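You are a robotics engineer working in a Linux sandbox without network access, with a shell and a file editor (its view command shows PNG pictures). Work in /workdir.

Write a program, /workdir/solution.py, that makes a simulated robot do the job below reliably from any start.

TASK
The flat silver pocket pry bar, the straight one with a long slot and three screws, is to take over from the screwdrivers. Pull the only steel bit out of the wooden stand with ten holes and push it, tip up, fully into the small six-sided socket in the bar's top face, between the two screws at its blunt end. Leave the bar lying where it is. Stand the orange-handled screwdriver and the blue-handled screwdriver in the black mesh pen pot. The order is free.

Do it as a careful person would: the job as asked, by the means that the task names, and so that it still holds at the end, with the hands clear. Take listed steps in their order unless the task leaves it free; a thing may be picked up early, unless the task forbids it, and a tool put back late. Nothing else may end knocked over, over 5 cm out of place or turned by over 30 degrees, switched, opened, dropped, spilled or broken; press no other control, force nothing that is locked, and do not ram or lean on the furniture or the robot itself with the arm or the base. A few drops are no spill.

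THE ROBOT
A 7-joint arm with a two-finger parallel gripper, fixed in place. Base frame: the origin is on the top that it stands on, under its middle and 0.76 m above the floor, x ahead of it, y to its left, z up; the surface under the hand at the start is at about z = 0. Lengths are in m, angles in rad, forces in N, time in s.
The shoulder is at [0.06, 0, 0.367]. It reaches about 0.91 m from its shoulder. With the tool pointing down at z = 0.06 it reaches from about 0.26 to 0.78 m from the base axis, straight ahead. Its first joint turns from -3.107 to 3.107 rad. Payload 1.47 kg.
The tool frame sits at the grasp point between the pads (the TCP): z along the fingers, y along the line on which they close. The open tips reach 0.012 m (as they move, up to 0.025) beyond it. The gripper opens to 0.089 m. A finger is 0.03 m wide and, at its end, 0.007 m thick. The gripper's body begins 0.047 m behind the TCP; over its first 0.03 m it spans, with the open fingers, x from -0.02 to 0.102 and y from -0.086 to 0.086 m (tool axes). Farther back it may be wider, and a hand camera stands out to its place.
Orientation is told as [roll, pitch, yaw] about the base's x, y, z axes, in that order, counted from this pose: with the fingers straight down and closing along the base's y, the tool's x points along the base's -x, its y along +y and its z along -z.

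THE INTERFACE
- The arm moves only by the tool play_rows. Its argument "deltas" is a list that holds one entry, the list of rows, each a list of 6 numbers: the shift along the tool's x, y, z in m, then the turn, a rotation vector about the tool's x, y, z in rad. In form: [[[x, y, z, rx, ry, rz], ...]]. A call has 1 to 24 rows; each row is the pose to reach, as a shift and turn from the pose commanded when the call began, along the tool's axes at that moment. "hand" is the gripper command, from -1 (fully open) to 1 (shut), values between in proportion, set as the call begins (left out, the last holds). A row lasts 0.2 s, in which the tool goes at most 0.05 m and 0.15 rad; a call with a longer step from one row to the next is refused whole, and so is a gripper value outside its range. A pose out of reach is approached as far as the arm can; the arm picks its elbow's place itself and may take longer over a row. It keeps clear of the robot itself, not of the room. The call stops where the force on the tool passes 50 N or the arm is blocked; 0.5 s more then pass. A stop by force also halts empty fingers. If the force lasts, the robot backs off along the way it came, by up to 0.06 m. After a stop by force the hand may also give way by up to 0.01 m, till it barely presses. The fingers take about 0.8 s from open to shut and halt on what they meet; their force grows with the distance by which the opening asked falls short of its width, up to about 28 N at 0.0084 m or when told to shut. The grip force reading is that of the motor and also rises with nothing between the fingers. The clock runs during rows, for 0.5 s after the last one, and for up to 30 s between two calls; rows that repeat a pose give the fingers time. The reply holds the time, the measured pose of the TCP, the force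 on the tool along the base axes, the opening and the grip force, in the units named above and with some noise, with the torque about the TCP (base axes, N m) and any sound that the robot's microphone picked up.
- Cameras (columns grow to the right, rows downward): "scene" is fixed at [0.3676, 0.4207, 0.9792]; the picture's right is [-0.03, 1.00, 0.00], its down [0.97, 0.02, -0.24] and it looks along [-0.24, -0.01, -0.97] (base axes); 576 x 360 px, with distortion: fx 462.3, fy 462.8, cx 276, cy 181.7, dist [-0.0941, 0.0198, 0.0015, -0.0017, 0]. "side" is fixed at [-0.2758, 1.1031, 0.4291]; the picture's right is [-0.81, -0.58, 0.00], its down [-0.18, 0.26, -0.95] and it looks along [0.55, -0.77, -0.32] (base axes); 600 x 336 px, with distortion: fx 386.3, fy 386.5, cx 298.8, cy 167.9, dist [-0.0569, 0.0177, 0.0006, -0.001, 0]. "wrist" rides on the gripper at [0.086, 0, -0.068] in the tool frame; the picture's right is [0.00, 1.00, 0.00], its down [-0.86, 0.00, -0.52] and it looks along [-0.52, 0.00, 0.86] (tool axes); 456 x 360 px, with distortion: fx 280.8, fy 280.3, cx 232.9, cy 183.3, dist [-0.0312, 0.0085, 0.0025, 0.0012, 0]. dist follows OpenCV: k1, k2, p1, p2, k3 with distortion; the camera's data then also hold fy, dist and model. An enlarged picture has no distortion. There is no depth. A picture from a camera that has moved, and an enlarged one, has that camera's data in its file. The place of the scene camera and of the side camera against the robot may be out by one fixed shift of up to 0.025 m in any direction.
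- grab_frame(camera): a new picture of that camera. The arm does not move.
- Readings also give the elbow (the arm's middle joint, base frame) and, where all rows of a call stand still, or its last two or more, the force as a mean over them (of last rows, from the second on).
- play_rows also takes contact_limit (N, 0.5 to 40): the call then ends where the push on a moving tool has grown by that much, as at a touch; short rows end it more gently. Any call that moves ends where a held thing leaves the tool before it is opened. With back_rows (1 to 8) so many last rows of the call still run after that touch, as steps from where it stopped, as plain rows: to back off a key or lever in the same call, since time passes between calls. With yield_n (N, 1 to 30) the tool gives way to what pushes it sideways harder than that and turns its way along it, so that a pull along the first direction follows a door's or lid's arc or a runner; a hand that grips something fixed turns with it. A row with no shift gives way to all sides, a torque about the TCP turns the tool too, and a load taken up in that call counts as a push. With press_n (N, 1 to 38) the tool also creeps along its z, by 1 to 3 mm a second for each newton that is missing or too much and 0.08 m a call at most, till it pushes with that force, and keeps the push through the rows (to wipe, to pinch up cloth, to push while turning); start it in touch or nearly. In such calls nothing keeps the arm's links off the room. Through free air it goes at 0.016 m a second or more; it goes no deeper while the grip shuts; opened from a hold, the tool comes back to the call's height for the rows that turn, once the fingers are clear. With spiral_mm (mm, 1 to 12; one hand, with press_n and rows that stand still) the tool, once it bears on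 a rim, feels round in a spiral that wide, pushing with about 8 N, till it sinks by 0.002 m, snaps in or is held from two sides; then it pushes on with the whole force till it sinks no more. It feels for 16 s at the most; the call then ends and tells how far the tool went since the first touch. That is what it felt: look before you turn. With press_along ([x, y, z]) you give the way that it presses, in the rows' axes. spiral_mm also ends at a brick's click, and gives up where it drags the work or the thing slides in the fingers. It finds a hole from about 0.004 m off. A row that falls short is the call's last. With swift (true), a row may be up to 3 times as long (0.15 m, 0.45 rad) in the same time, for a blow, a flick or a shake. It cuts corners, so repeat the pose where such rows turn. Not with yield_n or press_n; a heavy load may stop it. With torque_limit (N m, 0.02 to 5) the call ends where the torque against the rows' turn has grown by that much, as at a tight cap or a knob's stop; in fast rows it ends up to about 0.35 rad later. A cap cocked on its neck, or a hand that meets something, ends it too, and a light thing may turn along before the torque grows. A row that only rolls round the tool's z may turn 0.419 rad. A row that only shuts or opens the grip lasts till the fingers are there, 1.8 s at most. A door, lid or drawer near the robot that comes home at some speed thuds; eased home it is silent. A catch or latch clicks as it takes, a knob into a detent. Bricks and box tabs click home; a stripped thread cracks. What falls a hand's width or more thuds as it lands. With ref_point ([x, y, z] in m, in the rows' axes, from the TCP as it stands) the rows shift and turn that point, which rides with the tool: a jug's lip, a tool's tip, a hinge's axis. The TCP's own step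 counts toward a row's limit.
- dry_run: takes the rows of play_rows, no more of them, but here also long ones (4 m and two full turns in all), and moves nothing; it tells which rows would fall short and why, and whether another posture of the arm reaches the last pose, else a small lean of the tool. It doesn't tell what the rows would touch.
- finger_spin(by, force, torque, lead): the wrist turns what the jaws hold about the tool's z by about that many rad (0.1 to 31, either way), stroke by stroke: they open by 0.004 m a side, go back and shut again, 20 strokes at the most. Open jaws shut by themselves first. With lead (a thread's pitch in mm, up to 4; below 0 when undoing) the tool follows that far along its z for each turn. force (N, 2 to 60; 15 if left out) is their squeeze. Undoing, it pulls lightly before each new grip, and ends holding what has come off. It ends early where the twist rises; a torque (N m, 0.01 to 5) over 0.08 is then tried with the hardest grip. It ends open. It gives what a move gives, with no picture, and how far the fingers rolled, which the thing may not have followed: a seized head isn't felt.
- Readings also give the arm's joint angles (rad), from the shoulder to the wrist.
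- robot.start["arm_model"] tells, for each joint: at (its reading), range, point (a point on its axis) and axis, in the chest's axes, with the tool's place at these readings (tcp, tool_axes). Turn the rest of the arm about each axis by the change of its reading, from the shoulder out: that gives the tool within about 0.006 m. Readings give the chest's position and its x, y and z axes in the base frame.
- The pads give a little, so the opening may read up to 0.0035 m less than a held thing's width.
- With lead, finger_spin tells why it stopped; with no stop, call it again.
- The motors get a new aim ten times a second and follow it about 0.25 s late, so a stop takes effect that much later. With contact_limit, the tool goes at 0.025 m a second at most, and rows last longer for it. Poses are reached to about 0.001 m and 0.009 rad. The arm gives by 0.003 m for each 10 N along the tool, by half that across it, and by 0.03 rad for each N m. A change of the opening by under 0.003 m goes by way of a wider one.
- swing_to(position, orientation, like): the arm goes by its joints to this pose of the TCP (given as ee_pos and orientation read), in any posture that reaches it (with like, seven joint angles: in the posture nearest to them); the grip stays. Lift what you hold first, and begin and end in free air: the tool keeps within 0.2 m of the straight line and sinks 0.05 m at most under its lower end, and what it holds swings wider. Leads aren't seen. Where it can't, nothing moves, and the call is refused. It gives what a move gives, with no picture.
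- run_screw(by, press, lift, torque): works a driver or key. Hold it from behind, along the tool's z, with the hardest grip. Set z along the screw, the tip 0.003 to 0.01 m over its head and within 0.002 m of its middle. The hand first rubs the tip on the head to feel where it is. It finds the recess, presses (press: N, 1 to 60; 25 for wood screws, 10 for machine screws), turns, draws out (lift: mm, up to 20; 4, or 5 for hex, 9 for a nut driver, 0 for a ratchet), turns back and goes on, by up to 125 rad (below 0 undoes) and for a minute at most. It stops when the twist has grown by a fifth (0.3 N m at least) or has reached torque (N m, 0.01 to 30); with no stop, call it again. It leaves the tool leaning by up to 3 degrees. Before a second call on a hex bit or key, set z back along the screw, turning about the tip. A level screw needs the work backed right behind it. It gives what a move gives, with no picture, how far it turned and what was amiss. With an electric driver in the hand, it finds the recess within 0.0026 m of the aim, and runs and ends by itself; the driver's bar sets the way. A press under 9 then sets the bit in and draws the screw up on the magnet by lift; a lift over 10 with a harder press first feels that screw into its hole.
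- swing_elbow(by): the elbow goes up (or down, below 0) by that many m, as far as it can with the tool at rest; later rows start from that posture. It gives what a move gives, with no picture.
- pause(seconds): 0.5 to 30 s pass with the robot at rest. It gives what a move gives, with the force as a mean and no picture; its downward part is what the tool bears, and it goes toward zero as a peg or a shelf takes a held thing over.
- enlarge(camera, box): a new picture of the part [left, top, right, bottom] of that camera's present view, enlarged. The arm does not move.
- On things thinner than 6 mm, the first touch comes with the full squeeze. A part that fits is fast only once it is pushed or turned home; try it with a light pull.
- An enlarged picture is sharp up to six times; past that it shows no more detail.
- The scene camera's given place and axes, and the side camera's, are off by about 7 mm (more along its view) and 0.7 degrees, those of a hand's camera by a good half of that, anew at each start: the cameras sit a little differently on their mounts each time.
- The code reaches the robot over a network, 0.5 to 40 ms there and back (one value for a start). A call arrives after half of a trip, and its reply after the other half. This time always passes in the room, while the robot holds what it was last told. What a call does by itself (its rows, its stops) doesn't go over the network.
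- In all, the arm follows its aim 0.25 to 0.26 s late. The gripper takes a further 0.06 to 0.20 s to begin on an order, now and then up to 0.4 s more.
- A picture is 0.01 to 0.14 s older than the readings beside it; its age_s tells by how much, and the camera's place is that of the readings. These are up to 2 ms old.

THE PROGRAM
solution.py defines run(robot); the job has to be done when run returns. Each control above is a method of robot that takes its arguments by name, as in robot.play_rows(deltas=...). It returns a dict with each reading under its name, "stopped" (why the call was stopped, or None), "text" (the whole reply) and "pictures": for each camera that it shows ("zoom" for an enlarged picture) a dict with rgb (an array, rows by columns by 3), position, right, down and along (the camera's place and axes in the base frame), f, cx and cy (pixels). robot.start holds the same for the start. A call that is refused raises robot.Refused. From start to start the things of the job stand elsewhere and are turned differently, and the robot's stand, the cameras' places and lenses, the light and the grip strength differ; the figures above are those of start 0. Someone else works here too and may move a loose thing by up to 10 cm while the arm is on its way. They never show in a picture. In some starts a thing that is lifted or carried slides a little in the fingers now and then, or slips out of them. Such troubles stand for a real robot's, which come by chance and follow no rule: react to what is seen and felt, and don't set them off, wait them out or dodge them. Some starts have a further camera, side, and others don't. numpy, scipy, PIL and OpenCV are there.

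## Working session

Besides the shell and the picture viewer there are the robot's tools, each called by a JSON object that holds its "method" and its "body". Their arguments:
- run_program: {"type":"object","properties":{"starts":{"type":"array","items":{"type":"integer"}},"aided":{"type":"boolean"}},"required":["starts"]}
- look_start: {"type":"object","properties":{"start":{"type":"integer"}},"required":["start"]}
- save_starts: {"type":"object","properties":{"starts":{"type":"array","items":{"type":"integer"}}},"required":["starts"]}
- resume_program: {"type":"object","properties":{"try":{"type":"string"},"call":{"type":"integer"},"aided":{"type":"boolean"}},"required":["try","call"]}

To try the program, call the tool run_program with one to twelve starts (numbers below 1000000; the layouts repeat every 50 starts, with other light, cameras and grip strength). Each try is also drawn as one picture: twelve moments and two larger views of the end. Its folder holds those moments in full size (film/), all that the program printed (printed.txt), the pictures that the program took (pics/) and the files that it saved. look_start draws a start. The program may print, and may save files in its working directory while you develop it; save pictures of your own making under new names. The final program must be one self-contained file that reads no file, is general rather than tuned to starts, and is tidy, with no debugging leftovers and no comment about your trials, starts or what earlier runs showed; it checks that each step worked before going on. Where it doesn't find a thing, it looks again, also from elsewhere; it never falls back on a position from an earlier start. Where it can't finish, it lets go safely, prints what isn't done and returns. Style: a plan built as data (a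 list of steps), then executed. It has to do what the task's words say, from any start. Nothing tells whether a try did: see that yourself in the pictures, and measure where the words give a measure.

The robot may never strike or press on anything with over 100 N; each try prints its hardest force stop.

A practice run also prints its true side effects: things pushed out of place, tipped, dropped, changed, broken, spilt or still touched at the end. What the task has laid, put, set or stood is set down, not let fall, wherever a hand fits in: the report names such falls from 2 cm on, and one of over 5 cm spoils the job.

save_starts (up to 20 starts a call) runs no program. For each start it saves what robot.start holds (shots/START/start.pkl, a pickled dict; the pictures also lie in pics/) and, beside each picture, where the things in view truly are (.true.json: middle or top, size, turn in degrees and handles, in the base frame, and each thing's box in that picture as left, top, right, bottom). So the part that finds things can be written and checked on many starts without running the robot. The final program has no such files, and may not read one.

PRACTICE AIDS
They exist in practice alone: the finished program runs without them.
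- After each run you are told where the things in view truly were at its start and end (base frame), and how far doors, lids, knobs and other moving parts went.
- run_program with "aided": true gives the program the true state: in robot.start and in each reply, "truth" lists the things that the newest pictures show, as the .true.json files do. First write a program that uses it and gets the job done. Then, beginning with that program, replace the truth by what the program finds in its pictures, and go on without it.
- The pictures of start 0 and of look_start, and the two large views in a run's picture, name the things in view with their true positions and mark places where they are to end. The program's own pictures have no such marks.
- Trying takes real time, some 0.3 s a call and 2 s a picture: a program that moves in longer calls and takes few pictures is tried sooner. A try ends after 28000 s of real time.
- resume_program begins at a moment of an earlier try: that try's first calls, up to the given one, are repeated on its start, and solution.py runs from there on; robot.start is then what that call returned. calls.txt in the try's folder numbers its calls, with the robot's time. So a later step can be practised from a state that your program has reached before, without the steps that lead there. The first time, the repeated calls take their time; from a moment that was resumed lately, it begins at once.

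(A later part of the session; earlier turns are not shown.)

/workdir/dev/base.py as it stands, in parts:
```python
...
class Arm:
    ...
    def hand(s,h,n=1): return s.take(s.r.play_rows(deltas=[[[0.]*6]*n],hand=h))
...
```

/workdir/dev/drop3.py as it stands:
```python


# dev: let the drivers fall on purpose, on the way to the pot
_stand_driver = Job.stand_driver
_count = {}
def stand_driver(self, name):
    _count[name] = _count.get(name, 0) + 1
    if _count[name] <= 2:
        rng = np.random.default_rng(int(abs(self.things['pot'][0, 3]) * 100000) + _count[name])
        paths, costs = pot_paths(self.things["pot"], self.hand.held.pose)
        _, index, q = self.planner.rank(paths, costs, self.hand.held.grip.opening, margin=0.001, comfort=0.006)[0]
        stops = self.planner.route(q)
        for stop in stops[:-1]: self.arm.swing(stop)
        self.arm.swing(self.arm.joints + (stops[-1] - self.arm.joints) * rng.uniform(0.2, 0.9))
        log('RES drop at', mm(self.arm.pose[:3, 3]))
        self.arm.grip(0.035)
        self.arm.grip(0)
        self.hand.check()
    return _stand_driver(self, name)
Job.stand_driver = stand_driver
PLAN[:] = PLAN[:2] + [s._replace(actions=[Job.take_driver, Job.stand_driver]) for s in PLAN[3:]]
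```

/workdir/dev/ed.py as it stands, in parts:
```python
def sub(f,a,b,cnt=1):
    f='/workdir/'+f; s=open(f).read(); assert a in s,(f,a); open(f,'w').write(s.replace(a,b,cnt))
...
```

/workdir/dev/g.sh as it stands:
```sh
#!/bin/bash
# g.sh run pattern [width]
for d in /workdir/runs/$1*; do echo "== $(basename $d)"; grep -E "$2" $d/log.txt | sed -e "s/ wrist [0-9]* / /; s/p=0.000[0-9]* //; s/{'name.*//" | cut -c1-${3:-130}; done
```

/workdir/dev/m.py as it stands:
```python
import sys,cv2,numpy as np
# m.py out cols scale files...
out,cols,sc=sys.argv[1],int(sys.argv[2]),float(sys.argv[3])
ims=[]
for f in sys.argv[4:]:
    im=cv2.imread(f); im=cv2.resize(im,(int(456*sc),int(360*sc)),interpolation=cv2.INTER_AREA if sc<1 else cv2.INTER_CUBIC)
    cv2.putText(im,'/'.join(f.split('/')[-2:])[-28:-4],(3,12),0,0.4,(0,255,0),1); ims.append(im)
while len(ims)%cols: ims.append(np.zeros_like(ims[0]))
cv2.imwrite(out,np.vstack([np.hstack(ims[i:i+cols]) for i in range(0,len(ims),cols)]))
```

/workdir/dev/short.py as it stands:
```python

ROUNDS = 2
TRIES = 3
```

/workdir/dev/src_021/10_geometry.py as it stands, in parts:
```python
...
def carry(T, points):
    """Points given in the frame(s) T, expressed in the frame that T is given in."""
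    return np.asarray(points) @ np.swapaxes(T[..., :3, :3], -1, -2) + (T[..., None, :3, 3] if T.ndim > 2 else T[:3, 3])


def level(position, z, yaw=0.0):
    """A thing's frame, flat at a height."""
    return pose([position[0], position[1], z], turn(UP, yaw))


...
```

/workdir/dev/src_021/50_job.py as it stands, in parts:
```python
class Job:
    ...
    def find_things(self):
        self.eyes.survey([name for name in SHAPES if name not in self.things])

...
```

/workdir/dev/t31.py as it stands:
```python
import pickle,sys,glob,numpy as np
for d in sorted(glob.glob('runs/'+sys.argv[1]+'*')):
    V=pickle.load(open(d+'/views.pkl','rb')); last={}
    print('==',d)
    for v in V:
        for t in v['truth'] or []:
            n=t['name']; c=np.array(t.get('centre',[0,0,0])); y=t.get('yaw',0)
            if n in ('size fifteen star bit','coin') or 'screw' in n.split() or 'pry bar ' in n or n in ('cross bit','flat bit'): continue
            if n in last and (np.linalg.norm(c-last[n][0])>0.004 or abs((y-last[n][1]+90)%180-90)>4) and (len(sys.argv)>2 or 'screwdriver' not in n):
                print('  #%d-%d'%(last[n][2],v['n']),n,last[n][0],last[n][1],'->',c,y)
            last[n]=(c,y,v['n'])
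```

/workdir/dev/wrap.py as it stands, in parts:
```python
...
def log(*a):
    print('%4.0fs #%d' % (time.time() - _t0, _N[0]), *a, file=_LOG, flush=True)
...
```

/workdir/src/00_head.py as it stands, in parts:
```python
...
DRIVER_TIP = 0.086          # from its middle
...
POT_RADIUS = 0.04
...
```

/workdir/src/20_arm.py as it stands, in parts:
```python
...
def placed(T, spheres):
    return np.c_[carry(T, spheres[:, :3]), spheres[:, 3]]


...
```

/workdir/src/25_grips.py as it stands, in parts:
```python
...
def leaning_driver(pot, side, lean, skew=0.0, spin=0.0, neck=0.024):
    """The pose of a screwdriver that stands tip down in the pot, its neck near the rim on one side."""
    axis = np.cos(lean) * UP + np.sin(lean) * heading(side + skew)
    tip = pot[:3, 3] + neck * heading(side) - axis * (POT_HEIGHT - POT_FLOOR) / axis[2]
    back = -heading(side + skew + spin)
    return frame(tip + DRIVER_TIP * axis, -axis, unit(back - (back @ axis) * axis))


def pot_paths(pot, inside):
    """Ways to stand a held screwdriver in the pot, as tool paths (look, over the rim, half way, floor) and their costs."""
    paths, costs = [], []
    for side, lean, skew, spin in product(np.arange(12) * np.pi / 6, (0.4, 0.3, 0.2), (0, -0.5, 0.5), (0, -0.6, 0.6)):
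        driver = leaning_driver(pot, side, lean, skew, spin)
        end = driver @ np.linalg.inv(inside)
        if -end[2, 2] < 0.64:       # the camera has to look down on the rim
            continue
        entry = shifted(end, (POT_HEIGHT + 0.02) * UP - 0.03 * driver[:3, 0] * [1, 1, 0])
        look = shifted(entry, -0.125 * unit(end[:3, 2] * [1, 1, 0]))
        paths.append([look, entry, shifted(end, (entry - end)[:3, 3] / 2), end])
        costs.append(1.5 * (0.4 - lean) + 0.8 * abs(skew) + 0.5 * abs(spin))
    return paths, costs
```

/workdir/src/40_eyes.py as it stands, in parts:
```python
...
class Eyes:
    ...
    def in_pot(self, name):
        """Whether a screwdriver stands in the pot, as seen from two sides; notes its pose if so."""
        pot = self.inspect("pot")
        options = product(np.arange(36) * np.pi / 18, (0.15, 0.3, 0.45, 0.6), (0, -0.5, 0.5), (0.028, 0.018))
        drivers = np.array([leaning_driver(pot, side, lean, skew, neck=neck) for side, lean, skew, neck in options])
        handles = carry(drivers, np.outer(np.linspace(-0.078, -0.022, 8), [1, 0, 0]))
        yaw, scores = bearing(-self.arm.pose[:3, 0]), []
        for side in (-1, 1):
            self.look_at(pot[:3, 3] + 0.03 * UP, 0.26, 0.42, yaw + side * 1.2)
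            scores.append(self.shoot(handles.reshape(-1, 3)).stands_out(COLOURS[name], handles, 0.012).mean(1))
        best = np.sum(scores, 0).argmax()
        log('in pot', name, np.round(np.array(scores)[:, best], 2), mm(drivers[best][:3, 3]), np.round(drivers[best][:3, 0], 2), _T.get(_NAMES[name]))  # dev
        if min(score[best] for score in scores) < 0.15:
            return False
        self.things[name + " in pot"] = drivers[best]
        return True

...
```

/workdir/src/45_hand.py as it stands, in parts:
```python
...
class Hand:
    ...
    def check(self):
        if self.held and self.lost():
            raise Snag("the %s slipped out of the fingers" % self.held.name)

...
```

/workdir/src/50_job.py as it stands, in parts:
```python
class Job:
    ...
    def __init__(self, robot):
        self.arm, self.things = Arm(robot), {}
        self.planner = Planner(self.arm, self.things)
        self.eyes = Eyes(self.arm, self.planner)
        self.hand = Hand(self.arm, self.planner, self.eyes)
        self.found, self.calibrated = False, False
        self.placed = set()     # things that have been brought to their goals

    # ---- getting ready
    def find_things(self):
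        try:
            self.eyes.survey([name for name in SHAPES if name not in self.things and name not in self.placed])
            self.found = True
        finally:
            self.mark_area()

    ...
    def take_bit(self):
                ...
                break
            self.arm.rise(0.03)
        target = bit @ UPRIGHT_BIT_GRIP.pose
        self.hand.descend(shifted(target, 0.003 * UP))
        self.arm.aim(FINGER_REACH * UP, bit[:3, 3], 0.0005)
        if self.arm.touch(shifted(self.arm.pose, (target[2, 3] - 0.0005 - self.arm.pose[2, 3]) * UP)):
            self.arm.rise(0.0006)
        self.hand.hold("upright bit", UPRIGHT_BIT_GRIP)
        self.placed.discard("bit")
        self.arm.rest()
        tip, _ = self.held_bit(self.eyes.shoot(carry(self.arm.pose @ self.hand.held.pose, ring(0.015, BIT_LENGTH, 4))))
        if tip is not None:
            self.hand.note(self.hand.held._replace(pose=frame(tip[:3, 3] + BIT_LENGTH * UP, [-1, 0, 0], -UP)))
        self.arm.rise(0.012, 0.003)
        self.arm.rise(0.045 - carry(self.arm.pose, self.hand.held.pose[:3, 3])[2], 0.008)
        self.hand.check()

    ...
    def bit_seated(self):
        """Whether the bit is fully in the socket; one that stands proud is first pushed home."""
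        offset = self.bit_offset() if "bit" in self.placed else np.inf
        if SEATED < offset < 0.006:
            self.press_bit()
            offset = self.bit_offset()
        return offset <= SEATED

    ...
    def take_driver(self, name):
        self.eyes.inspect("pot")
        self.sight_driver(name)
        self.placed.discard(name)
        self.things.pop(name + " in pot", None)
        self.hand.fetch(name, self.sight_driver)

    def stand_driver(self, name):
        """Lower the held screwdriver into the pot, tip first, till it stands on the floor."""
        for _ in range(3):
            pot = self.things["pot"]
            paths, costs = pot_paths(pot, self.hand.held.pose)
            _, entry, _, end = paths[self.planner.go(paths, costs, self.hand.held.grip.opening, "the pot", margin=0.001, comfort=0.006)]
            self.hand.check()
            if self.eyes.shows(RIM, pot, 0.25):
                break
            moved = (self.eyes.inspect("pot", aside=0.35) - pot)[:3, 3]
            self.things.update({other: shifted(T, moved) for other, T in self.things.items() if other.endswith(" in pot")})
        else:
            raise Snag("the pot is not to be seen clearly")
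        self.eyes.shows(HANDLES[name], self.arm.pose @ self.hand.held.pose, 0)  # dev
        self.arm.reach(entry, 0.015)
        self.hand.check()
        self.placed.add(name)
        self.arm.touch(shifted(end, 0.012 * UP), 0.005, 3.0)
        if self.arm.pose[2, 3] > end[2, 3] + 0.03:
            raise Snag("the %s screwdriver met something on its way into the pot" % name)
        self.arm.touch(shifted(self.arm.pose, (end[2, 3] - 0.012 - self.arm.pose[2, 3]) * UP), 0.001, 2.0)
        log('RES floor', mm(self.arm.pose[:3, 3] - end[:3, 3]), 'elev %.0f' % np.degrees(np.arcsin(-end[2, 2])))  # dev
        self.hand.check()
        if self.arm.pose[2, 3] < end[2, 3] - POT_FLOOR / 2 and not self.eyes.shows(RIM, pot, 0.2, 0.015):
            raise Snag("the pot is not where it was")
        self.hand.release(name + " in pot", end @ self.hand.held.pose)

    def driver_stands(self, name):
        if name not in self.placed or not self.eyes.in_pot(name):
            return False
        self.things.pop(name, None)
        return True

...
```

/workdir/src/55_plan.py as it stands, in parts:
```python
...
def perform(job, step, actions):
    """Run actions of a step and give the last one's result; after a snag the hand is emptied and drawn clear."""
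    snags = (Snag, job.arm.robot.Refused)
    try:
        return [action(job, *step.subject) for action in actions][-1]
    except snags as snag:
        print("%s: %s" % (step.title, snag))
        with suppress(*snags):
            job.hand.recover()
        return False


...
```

{"method": "run_program", "body": {"starts": [52,55,61,63,64,66,68,69,82], "aided": true}}

```text
start 52: the program ran to its end; ended at 748 s after 702 calls; force stops 0; side effects: pen pot was pushed out of place; picture: runs/036_start52/film.png
truly, at the start (base frame, m): pry bar side socket top [0.193, 0.653, 0.003], turned -92.0 degrees; cross screwdriver middle [0.138, 0.713, 0.011], turned -90.0 degrees; pen pot middle [0.275, 0.525, 0.049], turned -37.0 degrees; flat screwdriver middle [0.286, 0.749, 0.011], turned 81.0 degrees; bit stand middle [0.07, 0.45, 0.01], turned -90.0 degrees; cross bit middle [0.19, 0.576, 0.006], turned -92.0 degrees
truly, at the end (base frame, m): size fifteen star bit middle [0.057, 0.45, 0.023], turned 0.0 degrees; pry bar side socket top [0.193, 0.653, 0.003], turned -92.0 degrees; cross screwdriver middle [0.252, 0.459, 0.081], turned -121.0 degrees; pen pot middle [0.274, 0.468, 0.049], turned -46.0 degrees; flat screwdriver middle [0.27, 0.447, 0.08], turned -130.0 degrees; bit stand middle [0.07, 0.45, 0.01], turned -90.0 degrees; cross bit middle [0.19, 0.576, 0.006], turned -92.0 degrees; wristwatch middle [0.46, 0.46, 0.005], turned -93.0 degrees; pocket pry bar middle [0.191, 0.6, 0.004], turned -92.0 degrees; threadlocker cap middle [0.535, 0.27, 0.067], turned -80.0 degrees; flat bit middle [0.192, 0.611, 0.006], turned -92.0 degrees; pry bar cover plate middle [0.192, 0.612, 0.008], turned -92.0 degrees; magnetic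 bit handle middle [0.244, 0.115, 0.011], turned 1.0 degrees; threadlocker stick middle [0.535, 0.27, 0.034], turned -80.0 degrees; torch middle [0.55, 0.47, 0.022], turned -86.0 degrees; bunch of keys middle [0.48, 0.64, 0.003], turned -60.0 degrees
truly, parts that move: calliper slide slides from 0 (shut) to 100 (open) mm: -0 at the start, -0 to -0 on the way, -0 at the end
stand the orange screwdriver in the pot: the orange slipped out of the fingers
stand the orange screwdriver in the pot: no clear way to the orange
stand the orange screwdriver in the pot: not found: orange
stand the blue screwdriver in the pot: the blue slipped out of the fingers
stand the blue screwdriver in the pot: the fingers did not get the blue
stand the blue screwdriver in the pot: the blue is not to be seen clearly
stand the orange screwdriver in the pot: the fingers did not get the orange
stand the orange screwdriver in the pot: the orange is not to be seen clearly
stand the orange screwdriver in the pot: the orange is not to be seen clearly
stand the blue screwdriver in the pot: the fingers did not get the blue
stand the blue screwdriver in the pot: the fingers did not get the blue
stand the blue screwdriver in the pot: the fingers did not get the blue
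Not done: stand the orange screwdriver in the pot
Not done: stand the blue screwdriver in the pot
real 1606s, 447 pictures

start 55: the program ran to its end; ended at 491 s after 343 calls; force stops 0; side effects: none; picture: runs/036_start55/film.png
truly, at the start (base frame, m): size fifteen star bit middle [0.454, 0.55, 0.023], turned 180.0 degrees; pry bar side socket top [0.318, 0.347, 0.003], turned 88.0 degrees; cross screwdriver middle [0.301, 0.179, 0.011], turned 7.0 degrees; pen pot middle [0.206, 0.647, 0.049], turned 67.0 degrees; flat screwdriver middle [0.236, 0.325, 0.011], turned -117.0 degrees; bunch of keys middle [0.031, 0.36, 0.003], turned 120.0 degrees; pry bar cover plate middle [0.319, 0.388, 0.008], turned 88.0 degrees; flat bit middle [0.319, 0.389, 0.006], turned 88.0 degrees; pocket pry bar middle [0.32, 0.4, 0.004], turned 88.0 degrees; wallet middle [0.001, 0.23, 0.009], turned 97.0 degrees; cross bit middle [0.321, 0.424, 0.006], turned 88.0 degrees; coin middle [-0.054, 0.385, 0.001], turned 90.0 degrees; coin middle [-0.064, 0.345, 0.001], turned 90.0 degrees; wristwatch middle [0.051, 0.54, 0.005], turned 87.0 degrees; torch middle [-0.039, 0.53, 0.022], turned 94.0 degrees
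truly, at the end (base frame, m): size fifteen star bit middle [0.454, 0.55, 0.023], turned 179.0 degrees; pry bar side socket top [0.318, 0.347, 0.003], turned 87.0 degrees; cross screwdriver middle [0.194, 0.656, 0.077], turned -22.0 degrees; pen pot middle [0.203, 0.654, 0.049], turned 65.0 degrees; flat screwdriver middle [0.215, 0.657, 0.078], turned 172.0 degrees; wristwatch middle [0.051, 0.54, 0.005], turned 87.0 degrees; threadlocker cap middle [-0.085, 0.73, 0.067], turned 100.0 degrees; magnetic bit handle middle [0.206, 0.885, 0.011], turned -179.0 degrees; torch middle [-0.039, 0.53, 0.022], turned 94.0 degrees; threadlocker stick middle [-0.085, 0.73, 0.034], turned 100.0 degrees; bit stand middle [0.441, 0.55, 0.01], turned 90.0 degrees; cross bit middle [0.321, 0.423, 0.006], turned 87.0 degrees; pocket pry bar middle [0.32, 0.4, 0.004], turned 87.0 degrees; pry bar cover plate middle [0.319, 0.388, 0.008], turned 87.0 degrees; tin lid middle [0.03, 1.0, 0.057], turned 90.0 degrees; screw test block middle [0.22, 1.0, 0.01], turned 96.0 degrees
truly, parts that move: calliper slide slides from 0 (shut) to 100 (open) mm: -0 at the start, -0 to -0 on the way, -0 at the end; kitchen scale tare button slides from 0 (shut) to 2 (open) mm: -0 at the start, -0 to -0 on the way, -0 at the end
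stand the orange screwdriver in the pot: the orange slipped out of the fingers
stand the orange screwdriver in the pot: the orange slipped out of the fingers
stand the orange screwdriver in the pot: the orange slipped out of the fingers
stand the blue screwdriver in the pot: the blue slipped out of the fingers
stand the blue screwdriver in the pot: the blue slipped out of the fingers
stand the blue screwdriver in the pot: the blue slipped out of the fingers
real 565s, 95 pictures

start 61: the program ran to its end; ended at 476 s after 324 calls; force stops 0; side effects: none; picture: runs/036_start61/film.png
truly, at the start (base frame, m): pry bar side socket top [0.143, 0.653, 0.003], turned -92.0 degrees; cross screwdriver middle [0.144, 0.764, 0.011], turned 170.0 degrees; pen pot middle [0.145, 0.31, 0.049], turned 101.0 degrees; flat screwdriver middle [0.3, 0.651, 0.011], turned -137.0 degrees; bit stand middle [0.021, 0.45, 0.01], turned -90.0 degrees; cross bit middle [0.14, 0.576, 0.006], turned -92.0 degrees
truly, at the end (base frame, m): size fifteen star bit middle [0.007, 0.45, 0.023], turned 1.0 degrees; pry bar side socket top [0.143, 0.653, 0.003], turned -92.0 degrees; cross screwdriver middle [0.136, 0.292, 0.077], turned 59.0 degrees; pen pot middle [0.145, 0.297, 0.049], turned 96.0 degrees; flat screwdriver middle [0.156, 0.286, 0.081], turned 120.0 degrees; bit stand middle [0.02, 0.45, 0.01], turned -89.0 degrees; magnetic bit handle middle [0.244, 0.115, 0.011], turned 1.0 degrees; cross bit middle [0.14, 0.576, 0.006], turned -92.0 degrees; wristwatch middle [0.411, 0.46, 0.005], turned -93.0 degrees; pocket pry bar middle [0.141, 0.6, 0.004], turned -92.0 degrees; flat bit middle [0.141, 0.611, 0.006], turned -92.0 degrees; pry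 bar cover plate middle [0.141, 0.612, 0.008], turned -92.0 degrees; screw test block middle [0.23, 0.0, 0.01], turned -84.0 degrees; threadlocker cap middle [0.535, 0.27, 0.067], turned -80.0 degrees
stand the orange screwdriver in the pot: the orange slipped out of the fingers
stand the orange screwdriver in the pot: the orange slipped out of the fingers
stand the blue screwdriver in the pot: the blue slipped out of the fingers
stand the blue screwdriver in the pot: the blue slipped out of the fingers
stand the blue screwdriver in the pot: the blue slipped out of the fingers
real 519s, 85 pictures

start 63: the program ran to its end; ended at 491 s after 327 calls; force stops 0; side effects: none; picture: runs/036_start63/film.png
truly, at the start (base frame, m): pry bar side socket top [0.217, 0.603, 0.003], turned -92.0 degrees; cross screwdriver middle [0.119, 0.698, 0.011], turned 150.0 degrees; pen pot middle [0.221, 0.27, 0.049], turned 142.0 degrees; flat screwdriver middle [0.355, 0.501, 0.011], turned -107.0 degrees
truly, at the end (base frame, m): size fifteen star bit middle [0.082, 0.4, 0.023], turned 0.0 degrees; pry bar side socket top [0.217, 0.603, 0.003], turned -92.0 degrees; cross screwdriver middle [0.203, 0.233, 0.077], turned 75.0 degrees; pen pot middle [0.207, 0.242, 0.049], turned 138.0 degrees; flat screwdriver middle [0.206, 0.253, 0.078], turned -50.0 degrees; bit stand middle [0.095, 0.4, 0.01], turned -90.0 degrees; magnetic bit handle middle [0.234, 0.027, 0.011], turned -24.0 degrees; threadlocker cap middle [0.535, 0.22, 0.067], turned -80.0 degrees; threadlocker stick middle [0.535, 0.22, 0.034], turned -80.0 degrees; pocket pry bar middle [0.215, 0.55, 0.004], turned -92.0 degrees; wristwatch middle [0.485, 0.41, 0.005], turned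 -93.0 degrees; screw test block middle [0.23, -0.05, 0.01], turned -84.0 degrees; pry bar cover plate middle [0.216, 0.562, 0.008], turned -92.0 degrees; tin lid middle [0.42, -0.05, 0.057], turned -90.0 degrees
truly, parts that move: calliper slide slides from 0 (shut) to 100 (open) mm: -0 at the start, -0 to -0 on the way, -0 at the end
stand the orange screwdriver in the pot: the orange slipped out of the fingers
stand the orange screwdriver in the pot: the orange slipped out of the fingers
stand the blue screwdriver in the pot: the blue slipped out of the fingers
stand the blue screwdriver in the pot: the blue slipped out of the fingers
real 547s, 90 pictures

start 64: the program ran to its end; ended at 398 s after 278 calls; force stops 0; side effects: none; picture: runs/036_start64/film.png
truly, at the start (base frame, m): pry bar side socket top [0.511, 0.341, 0.003], turned -137.0 degrees; cross screwdriver middle [0.622, 0.321, 0.011], turned -53.0 degrees; pen pot middle [0.324, 0.1, 0.049], turned -12.0 degrees; flat screwdriver middle [0.545, 0.165, 0.011], turned -111.0 degrees; pry bar cover plate middle [0.481, 0.314, 0.008], turned -137.0 degrees; cross bit middle [0.455, 0.289, 0.006], turned -137.0 degrees; flat bit middle [0.48, 0.313, 0.006], turned -137.0 degrees; pocket pry bar middle [0.472, 0.305, 0.004], turned -137.0 degrees; bit stand middle [0.281, 0.284, 0.01], turned -135.0 degrees
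truly, at the end (base frame, m): size fifteen star bit middle [0.272, 0.293, 0.023], turned -45.0 degrees; pry bar side socket top [0.511, 0.341, 0.003], turned -137.0 degrees; cross screwdriver middle [0.312, 0.099, 0.077], turned 38.0 degrees; pen pot middle [0.323, 0.1, 0.049], turned -13.0 degrees; flat screwdriver middle [0.327, 0.088, 0.081], turned 113.0 degrees; bit stand middle [0.281, 0.284, 0.01], turned -135.0 degrees; tip-end screw middle [0.437, 0.272, 0.007], turned -137.0 degrees; cross bit middle [0.455, 0.289, 0.006], turned -137.0 degrees; wristwatch middle [0.564, 0.016, 0.005], turned -138.0 degrees; magnetic bit handle middle [0.218, -0.127, 0.011], turned -44.0 degrees; pocket pry bar middle [0.472, 0.305, 0.004], turned -137.0 degrees; flat bit middle [0.48, 0.313, 0.006], turned -137.0 degrees; pry bar cover plate middle [0.481, 0.314, 0.008], turned -137.0 degrees; torch middle [0.635, -0.041, 0.022], turned -131.0 degrees; threadlocker cap middle [0.534, -0.223, 0.067], turned -125.0 degrees
truly, parts that move: calliper slide slides from 0 (shut) to 100 (open) mm: -0 at the start, -0 to -0 on the way, -0 at the end
stand the orange screwdriver in the pot: the orange slipped out of the fingers
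stand the orange screwdriver in the pot: the orange slipped out of the fingers
stand the blue screwdriver in the pot: the blue slipped out of the fingers
stand the blue screwdriver in the pot: the blue slipped out of the fingers
real 454s, 80 pictures

start 66: the program ran to its end; ended at 466 s after 349 calls; force stops 0; side effects: none; picture: runs/036_start66/film.png
truly, at the start (base frame, m): size fifteen star bit middle [0.035, 0.4, 0.023], turned 0.0 degrees; pry bar side socket top [0.17, 0.603, 0.003], turned -92.0 degrees; cross screwdriver middle [0.183, 0.702, 0.011], turned 159.0 degrees; pen pot middle [0.281, 0.329, 0.049], turned -103.0 degrees; flat screwdriver middle [0.379, 0.679, 0.011], turned 92.0 degrees; bit stand middle [0.048, 0.4, 0.01], turned -90.0 degrees; cross bit middle [0.167, 0.526, 0.006], turned -92.0 degrees; pry bar cover plate middle [0.169, 0.562, 0.008], turned -92.0 degrees; flat bit middle [0.169, 0.561, 0.006], turned -92.0 degrees; pocket pry bar middle [0.168, 0.55, 0.004], turned -92.0 degrees
truly, at the end (base frame, m): size fifteen star bit middle [0.035, 0.4, 0.023], turned 0.0 degrees; pry bar side socket top [0.175, 0.605, 0.003], turned -98.0 degrees; cross screwdriver middle [0.279, 0.302, 0.078], turned 132.0 degrees; pen pot middle [0.28, 0.315, 0.049], turned -121.0 degrees; flat screwdriver middle [0.265, 0.334, 0.081], turned 161.0 degrees; wristwatch middle [0.438, 0.41, 0.005], turned -93.0 degrees; threadlocker cap middle [0.535, 0.22, 0.067], turned -80.0 degrees; threadlocker stick middle [0.535, 0.22, 0.034], turned -80.0 degrees; torch middle [0.528, 0.42, 0.022], turned -86.0 degrees; magnetic bit handle middle [0.244, 0.065, 0.011], turned 1.0 degrees; cross bit middle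 [0.165, 0.529, 0.006], turned -98.0 degrees; bit stand middle [0.048, 0.4, 0.01], turned -90.0 degrees; pocket pry bar middle [0.168, 0.553, 0.004], turned -98.0 degrees; flat bit middle [0.17, 0.564, 0.006], turned -98.0 degrees; pry bar cover plate middle [0.17, 0.565, 0.008], turned -98.0 degrees; bunch of keys middle [0.458, 0.59, 0.003], turned -60.0 degrees
stand the orange screwdriver in the pot: the orange slipped out of the fingers
stand the orange screwdriver in the pot: the orange slipped out of the fingers
stand the blue screwdriver in the pot: the blue is not where it was
stand the blue screwdriver in the pot: the blue slipped out of the fingers
stand the blue screwdriver in the pot: the fingers did not get the blue
stand the blue screwdriver in the pot: the blue is not to be seen clearly
stand the blue screwdriver in the pot: the fingers did not get the blue
stand the blue screwdriver in the pot: the way is not free
Not done: stand the blue screwdriver in the pot
real 665s, 138 pictures

start 68: the program ran to its end; ended at 678 s after 558 calls; force stops 0; side effects: none; picture: runs/036_start68/film.png
truly, at the start (base frame, m): pry bar side socket top [0.204, 0.653, 0.003], turned -92.0 degrees; cross screwdriver middle [0.185, 0.785, 0.011], turned 38.0 degrees; pen pot middle [0.193, 0.372, 0.049], turned -178.0 degrees; flat screwdriver middle [0.365, 0.67, 0.011], turned -120.0 degrees; bit stand middle [0.081, 0.45, 0.01], turned -90.0 degrees; tip-end screw middle [0.2, 0.551, 0.007], turned -92.0 degrees; magnetic bit handle middle [0.244, 0.115, 0.011], turned 1.0 degrees; cross bit middle [0.201, 0.576, 0.006], turned -92.0 degrees; threadlocker cap middle [0.535, 0.27, 0.067], turned -80.0 degrees; pocket pry bar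 middle [0.202, 0.6, 0.004], turned -92.0 degrees; flat bit middle [0.202, 0.611, 0.006], turned -92.0 degrees; pry bar cover plate middle [0.202, 0.612, 0.008], turned -92.0 degrees; wristwatch middle [0.471, 0.46, 0.005], turned -93.0 degrees; left cross screw middle [0.226, 0.036, 0.018], turned -84.0 degrees; notch screw middle [0.204, 0.636, 0.007], turned -92.0 degrees
truly, at the end (base frame, m): size fifteen star bit middle [0.068, 0.45, 0.023], turned 0.0 degrees; pry bar side socket top [0.204, 0.653, 0.003], turned -92.0 degrees; cross screwdriver middle [0.2, 0.318, 0.078], turned -58.0 degrees; pen pot middle [0.191, 0.335, 0.049], turned -162.0 degrees; flat screwdriver middle [0.203, 0.325, 0.093], turned 97.0 degrees; bit stand middle [0.081, 0.45, 0.01], turned -90.0 degrees; cross bit middle [0.201, 0.576, 0.006], turned -92.0 degrees; pocket pry bar middle [0.202, 0.6, 0.004], turned -92.0 degrees; threadlocker cap middle [0.535, 0.27, 0.067], turned -80.0 degrees; flat bit middle [0.202, 0.611, 0.006], turned -92.0 degrees; pry bar cover plate middle [0.202, 0.612, 0.008], turned -92.0 degrees; wristwatch middle [0.471, 0.46, 0.005], turned -93.0 degrees; threadlocker stick middle [0.535, 0.27, 0.034], turned -80.0 degrees
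truly, parts that move: calliper slide slides from 0 (shut) to 100 (open) mm: -0 at the start, -0 to -0 on the way, -0 at the end
stand the orange screwdriver in the pot: the orange slipped out of the fingers
stand the orange screwdriver in the pot: the orange is not to be seen clearly
stand the orange screwdriver in the pot: the orange is not to be seen clearly
stand the blue screwdriver in the pot: the fingers did not get the blue
stand the blue screwdriver in the pot: the blue slipped out of the fingers
stand the blue screwdriver in the pot: the blue slipped out of the fingers
stand the orange screwdriver in the pot: the way is not free
stand the orange screwdriver in the pot: the orange is not to be seen clearly
stand the orange screwdriver in the pot: the orange is not to be seen clearly
stand the blue screwdriver in the pot: the blue slipped out of the fingers
Not done: stand the orange screwdriver in the pot
real 1164s, 287 pictures

start 69: the program ran to its end; ended at 615 s after 534 calls; force stops 0; side effects: none; picture: runs/036_start69/film.png
truly, at the start (base frame, m): pry bar side socket top [0.149, 0.603, 0.003], turned -92.0 degrees; cross screwdriver middle [0.05, 0.65, 0.011], turned 0.0 degrees; pen pot middle [0.27, 0.376, 0.049], turned 52.0 degrees; flat screwdriver middle [0.217, 0.651, 0.011], turned -109.0 degrees; wristwatch middle [0.416, 0.41, 0.005], turned -93.0 degrees; cross bit middle [0.146, 0.526, 0.006], turned -92.0 degrees; threadlocker cap middle [0.535, 0.22, 0.067], turned -80.0 degrees; bit stand middle [0.026, 0.4, 0.01], turned -90.0 degrees; torch middle [0.506, 0.42, 0.022], turned -86.0 degrees; pocket pry bar middle [0.147, 0.55, 0.004], turned -92.0 degrees; flat bit middle [0.147, 0.561, 0.006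], turned -92.0 degrees; pry bar cover plate middle [0.147, 0.562, 0.008], turned -92.0 degrees; magnetic bit handle middle [0.244, 0.065, 0.011], turned 1.0 degrees; threadlocker stick middle [0.535, 0.22, 0.034], turned -80.0 degrees; bunch of keys middle [0.436, 0.59, 0.003], turned -60.0 degrees
truly, at the end (base frame, m): pry bar side socket top [0.149, 0.603, 0.003], turned -92.0 degrees; cross screwdriver middle [0.274, 0.353, 0.078], turned 130.0 degrees; pen pot middle [0.276, 0.368, 0.049], turned 55.0 degrees; flat screwdriver middle [0.28, 0.371, 0.089], turned -119.0 degrees; wristwatch middle [0.416, 0.41, 0.005], turned -93.0 degrees; cross bit middle [0.146, 0.526, 0.006], turned -92.0 degrees; pocket pry bar middle [0.147, 0.55, 0.004], turned -92.0 degrees; pry bar cover plate middle [0.147, 0.562, 0.008], turned -92.0 degrees; flat bit middle [0.147, 0.561, 0.006], turned -92.0 degrees; torch middle [0.506, 0.42, 0.022], turned -86.0 degrees; bit stand middle [0.026, 0.4, 0.01], turned -90.0 degrees; threadlocker cap middle [0.535, 0.22, 0.067], turned -80.0 degrees; bunch of keys middle [0.436, 0.59, 0.003], turned -60.0 degrees; threadlocker stick middle [0.535, 0.22, 0.034], turned -80.0 degrees; coin middle [0.521, 0.565, 0.001], turned -90.0 degrees; magnetic bit handle middle [0.244, 0.065, 0.011], turned 1.0 degrees
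truly, parts that move: calliper slide slides from 0 (shut) to 100 (open) mm: -0 at the start, -0 to -0 on the way, -0 at the end
stand the orange screwdriver in the pot: the orange slipped out of the fingers
stand the orange screwdriver in the pot: the orange slipped out of the fingers
stand the blue screwdriver in the pot: the blue slipped out of the fingers
stand the blue screwdriver in the pot: the blue slipped out of the fingers
stand the blue screwdriver in the pot: the blue is not to be seen clearly
stand the blue screwdriver in the pot: the fingers did not get the blue
stand the blue screwdriver in the pot: the fingers did not get the blue
stand the blue screwdriver in the pot: the blue is not to be seen clearly
Not done: stand the blue screwdriver in the pot
real 1110s, 283 pictures

start 82: the program ran to its end; ended at 432 s after 290 calls; force stops 0; side effects: none; picture: runs/036_start82/film.png
truly, at the start (base frame, m): size fifteen star bit middle [0.226, 0.269, 0.023], turned -45.0 degrees; pry bar side socket top [0.466, 0.316, 0.003], turned -137.0 degrees; cross screwdriver middle [0.588, 0.336, 0.011], turned 144.0 degrees; pen pot middle [0.327, 0.067, 0.049], turned -106.0 degrees; flat screwdriver middle [0.48, 0.234, 0.011], turned 62.0 degrees; pry bar cover plate middle [0.436, 0.288, 0.008], turned -137.0 degrees; flat bit middle [0.435, 0.288, 0.006], turned -137.0 degrees; cross bit middle [0.41, 0.264, 0.006], turned -137.0 degrees; pocket pry bar middle [0.427, 0.28, 0.004], turned -137.0 degrees; bit stand middle [0.235, 0.26, 0.01], turned -135.0 degrees
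truly, at the end (base frame, m): size fifteen star bit middle [0.226, 0.269, 0.023], turned -39.0 degrees; pry bar side socket top [0.466, 0.316, 0.003], turned -137.0 degrees; cross screwdriver middle [0.317, 0.064, 0.078], turned 21.0 degrees; pen pot middle [0.326, 0.066, 0.049], turned -106.0 degrees; flat screwdriver middle [0.331, 0.052, 0.081], turned 121.0 degrees; wristwatch middle [0.518, -0.009, 0.005], turned -138.0 degrees; tip-end screw middle [0.391, 0.247, 0.007], turned -137.0 degrees; cross bit middle [0.41, 0.264, 0.006], turned -137.0 degrees; bit stand middle [0.235, 0.259, 0.01], turned -135.0 degrees; pocket pry bar middle [0.427, 0.28, 0.004], turned -137.0 degrees; flat bit middle [0.435, 0.288, 0.006], turned -137.0 degrees; pry bar cover plate middle [0.436, 0.288, 0.008], turned -137.0 degrees; torch middle [0.589, -0.066, 0.022], turned -131.0 degrees; notch screw middle [0.454, 0.304, 0.007], turned -137.0 degrees; magnetic bit handle middle [0.183, -0.162, 0.011], turned -44.0 degrees; threadlocker cap middle [0.499, -0.258, 0.067], turned -125.0 degrees
truly, parts that move: calliper slide slides from 0 (shut) to 100 (open) mm: -0 at the start, -0 to -0 on the way, -0 at the end
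stand the orange screwdriver in the pot: the orange slipped out of the fingers
stand the orange screwdriver in the pot: the orange slipped out of the fingers
stand the blue screwdriver in the pot: the blue slipped out of the fingers
stand the blue screwdriver in the pot: the blue slipped out of the fingers
real 457s, 73 pictures
```

```bash
cd /workdir; for s in 52 66 68 69; do python dev/t31.py 036_start$s all | cut -c1-120; done; dev/g.sh 036_start52 'SNAG|RES [^cg]|in pot' 120; cd runs; python ../dev/m.py /tmp/a.png 2 1 036_start52/film/11* 036_start66/film/11* 036_start68/film/11* 036_start69/film/11*
```

```text
== runs/036_start52
  #19-20 cross screwdriver [0.138 0.713 0.011] -90.0 -> [0.116 0.671 0.011] 60.0
  #22-23 cross screwdriver [0.116 0.671 0.011] 60.0 -> [0.254 0.528 0.08 ] -163.0
  #159-160 cross screwdriver [0.254 0.528 0.08 ] -163.0 -> [0.261 0.507 0.083] -127.0
  #159-160 pen pot [0.278 0.524 0.049] -36.0 -> [0.282 0.521 0.049] -35.0
  #159-160 flat screwdriver [0.286 0.749 0.011] 81.0 -> [0.283 0.496 0.081] -126.0
  #169-170 cross screwdriver [0.261 0.507 0.083] -127.0 -> [0.259 0.483 0.081] -101.0
  #169-170 pen pot [0.282 0.521 0.049] -35.0 -> [0.277 0.5   0.049] -25.0
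  #169-170 flat screwdriver [0.283 0.496 0.081] -126.0 -> [0.283 0.479 0.079] -102.0
  #395-396 cross screwdriver [0.259 0.483 0.081] -101.0 -> [0.26  0.472 0.081] -103.0
  #395-396 pen pot [0.277 0.5   0.049] -25.0 -> [0.277 0.488 0.049] -31.0
  #395-396 flat screwdriver [0.283 0.479 0.079] -102.0 -> [0.281 0.465 0.08 ] -112.0
== runs/036_start66
  #20-21 cross screwdriver [0.183 0.702 0.011] 159.0 -> [0.167 0.593 0.021] 136.0
  #27-28 cross screwdriver [0.167 0.593 0.021] 136.0 -> [0.12  0.328 0.011] -121.0
  #27-28 pen pot [0.281 0.329 0.049] -103.0 -> [0.294 0.315 0.049] -117.0
  #27-28 pocket pry bar [0.168 0.55  0.004] -92.0 -> [0.168 0.553 0.004] -98.0
  #33-34 cross screwdriver [0.12  0.328 0.011] -121.0 -> [0.191 0.428 0.011] -150.0
  #36-37 cross screwdriver [0.191 0.428 0.011] -150.0 -> [0.246 0.4   0.205] 120.0
  #38-39 cross screwdriver [0.246 0.4   0.205] 120.0 -> [0.298 0.305 0.077] 123.0
  #46-47 flat screwdriver [0.379 0.679 0.011] 92.0 -> [0.383 0.745 0.011] 92.0
  #52-53 cross screwdriver [0.298 0.305 0.077] 123.0 -> [0.29  0.303 0.078] 135.0
  #52-53 flat screwdriver [0.383 0.745 0.011] 92.0 -> [0.269 0.329 0.084] -180.0
  #69-70 cross screwdriver [0.29  0.303 0.078] 135.0 -> [0.276 0.299 0.079] 124.0
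  #69-70 pen pot [0.291 0.317 0.049] -118.0 -> [0.282 0.315 0.049] -122.0
  #69-70 flat screwdriver [0.269 0.329 0.084] -180.0 -> [0.263 0.323 0.079] 172.0
  #127-128 flat screwdriver [0.263 0.323 0.079] 172.0 -> [0.262 0.321 0.079] 178.0
  #133-134 cross screwdriver [0.276 0.299 0.079] 125.0 -> [0.279 0.302 0.078] 132.0
  #133-134 flat screwdriver [0.262 0.321 0.079] 178.0 -> [0.265 0.334 0.081] 161.0
== runs/036_start68
  #20-21 cross screwdriver [0.185 0.785 0.011] 38.0 -> [0.188 0.343 0.085] -85.0
  #20-21 pen pot [0.193 0.372 0.049] -178.0 -> [0.186 0.369 0.049] 180.0
  #99-100 flat screwdriver [0.365 0.67  0.011] -120.0 -> [0.3   0.747 0.011] -129.0
  #106-107 flat screwdriver [0.3   0.747 0.011] -129.0 -> [0.224 0.497 0.011] -180.0
  #109-110 flat screwdriver [0.224 0.497 0.011] -180.0 -> [0.266 0.429 0.011] 68.0
  #120-121 flat screwdriver [0.266 0.429 0.011] 68.0 -> [0.286 0.648 0.011] 120.0
  #123-124 flat screwdriver [0.286 0.648 0.011] 120.0 -> [0.067 0.534 0.03 ] 114.0
  #166-167 cross screwdriver [0.187 0.342 0.085] -85.0 -> [0.203 0.334 0.078] -44.0
  #166-167 pen pot [0.185 0.368 0.049] 179.0 -> [0.187 0.345 0.049] -157.0
  #266-267 flat screwdriver [0.067 0.536 0.03 ] 113.0 -> [0.227 0.484 0.011] -150.0
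  #271-272 flat screwdriver [0.227 0.484 0.011] -150.0 -> [0.198 0.443 0.201] 92.0
  #273-274 cross screwdriver [0.203 0.334 0.078] -44.0 -> [0.2   0.318 0.078] -58.0
  #273-274 pen pot [0.187 0.345 0.049] -157.0 -> [0.191 0.335 0.049] -162.0
  #273-274 flat screwdriver [0.198 0.443 0.201] 92.0 -> [0.203 0.325 0.093] 97.0
== runs/036_start69
  #21-22 cross screwdriver [0.05  0.65  0.011] 0.0 -> [0.2   0.526 0.011] 87.0
  #21-22 pen pot [0.27  0.376 0.049] 52.0 -> [0.278 0.365 0.049] 52.0
  #21-22 flat screwdriver [0.217 0.651 0.011] -109.0 -> [0.213 0.654 0.011] -114.0
  #28-29 cross screwdriver [0.2   0.526 0.011] 87.0 -> [0.207 0.592 0.013] 118.0
  #35-36 cross screwdriver [0.207 0.592 0.013] 118.0 -> [0.229 0.451 0.207] 120.0
  #37-38 cross screwdriver [0.229 0.451 0.207] 120.0 -> [0.285 0.35  0.086] 121.0
  #38-39 cross screwdriver [0.285 0.35  0.086] 121.0 -> [0.28  0.355 0.077] 115.0
  #46-47 flat screwdriver [0.214 0.653 0.011] -112.0 -> [0.211 0.628 0.011] 120.0
  #49-50 flat screwdriver [0.211 0.628 0.011] 120.0 -> [0.234 0.601 0.011] 48.0
  #56-57 cross screwdriver [0.28  0.355 0.077] 115.0 -> [0.273 0.354 0.078] 124.0
  #56-57 pen pot [0.278 0.364 0.049] 52.0 -> [0.277 0.368 0.049] 54.0
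  #56-57 flat screwdriver [0.234 0.601 0.011] 48.0 -> [0.253 0.375 0.081] -164.0
  #147-148 cross screwdriver [0.273 0.354 0.078] 124.0 -> [0.274 0.354 0.078] 130.0
  #147-148 flat screwdriver [0.253 0.375 0.081] -164.0 -> [0.253 0.374 0.081] -159.0
  #173-174 flat screwdriver [0.253 0.374 0.081] -159.0 -> [0.28  0.371 0.089] -119.0
== 036_start52
 126s #19 RES set down orange [0.3, -0.6, 0.3] [-0.3, 0.2, 1.0] [0.0, 0.01, -0.03]
 147s #22 RES drop at [192.0, 573.1, 275.1]
 149s #22 SNAG the orange slipped out of the fingers
 366s #77 SNAG no clear way to the orange
 611s #150 SNAG not found: orange
 652s #159 RES drop at [193.8, 575.2, 285.1]
 654s #159 SNAG the blue slipped out of the fingers
 694s #169 SNAG the fingers did not get the blue
 817s #204 SNAG the blue is not to be seen clearly
 869s #219 SNAG the fingers did not get the orange
1144s #303 SNAG the orange is not to be seen clearly
1377s #377 SNAG the orange is not to be seen clearly
1438s #395 SNAG the fingers did not get the blue
1527s #422 SNAG the fingers did not get the blue
1603s #447 SNAG the fingers did not get the blue
```

View /tmp/a.png

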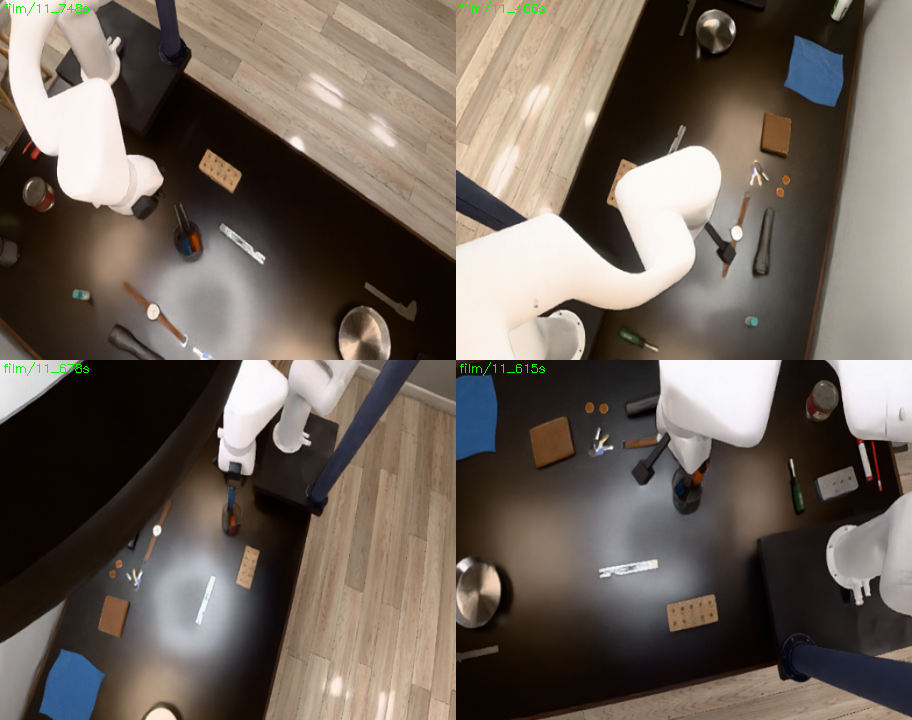

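```bash
cd /workdir; grep -n "placed\b" src/5*.py; python - <<'E'
import sys; sys.path.insert(0,'dev')
from ed import *
J='src/50_job.py'; Y='src/40_eyes.py'; G='src/25_grips.py'
sub(J,'''        self.placed = set()     # things that have been brought to their goals
''','')
sub(J," if name not in self.things and name not in self.placed])"," if name not in self.things])")
sub(J,'''        self.placed.discard("bit")
''','')
sub(J,'''        self.hand.check()
        self.placed.add("bit")
''','')
sub(J,'if "bit" in self.placed else','if "bit" in self.hand.left_at else')
sub(J,'''        self.placed.discard(name)
''','')
sub(J,'''        self.placed.add(name)
''','')
sub(J,"if name not in self.placed or","if name not in self.hand.left_at or")
sub(Y,'''        options = product(np.arange(36) * np.pi / 18, (0.15, 0.3, 0.45, 0.6), (0, -0.5, 0.5), (0.028, 0.018))
        drivers = np.array([leaning_driver(pot, side, lean, skew, neck=neck) for side, lean, skew, neck in options])
''','''        drivers = standing_drivers(pot)
''')
sub(G,'''def pot_paths(''','''def standing_drivers(pot):
    """Poses in which a screwdriver may stand in the pot, on its tip or on its handle."""
    options = product(np.arange(36) * np.pi / 18, (0.15, 0.3, 0.45, 0.6), (0, -0.5, 0.5), (0.034, 0.026, 0.018))
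    drivers = np.array([leaning_driver(pot, side, lean, skew, neck=neck) for side, lean, skew, neck in options])
    off_centre = np.linalg.norm(carry(drivers, [[DRIVER_TIP, 0, 0]])[:, 0, :2] - pot[:2, 3], axis=1)
    return np.vstack([drivers[off_centre < POT_RADIUS], drivers[off_centre < POT_RADIUS - 0.01] @ level([0, 0], 0, np.pi)])


def pot_paths(''')
sub('src/55_plan.py','''    snags = (Snag, job.arm.robot.Refused)
    try:
        return [action(job, *step.subject) for action in actions][-1]
    except snags as snag:
        print("%s: %s" % (step.title, snag))
        with suppress(*snags):
''','''    try:
        return [action(job, *step.subject) for action in actions][-1]
    except Exception as snag:
        log('RES ERROR', __import__('traceback').format_exc()) if not isinstance(snag, Snag) else 0  # dev
        print("%s: %s" % (step.title, snag))
        with suppress(Snag, job.arm.robot.Refused):
''')
E
grep -n "placed\b" src/5*.py dev/drop3.py; dev/b.sh dev/short.py dev/drop3.py
```

```text
src/50_job.py:12:        self.placed = set()     # things that have been brought to their goals
src/50_job.py:18:            self.eyes.survey([name for name in SHAPES if name not in self.things and name not in self.placed])
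src/50_job.py:99:        self.placed.discard("bit")
src/50_job.py:155:        self.placed.add("bit")
src/50_job.py:251:        offset = self.bit_offset() if "bit" in self.placed else np.inf
src/50_job.py:265:        self.placed.discard(name)
src/50_job.py:285:        self.placed.add(name)
src/50_job.py:297:        if name not in self.placed or not self.eyes.in_pot(name):
1568 solution.py
```

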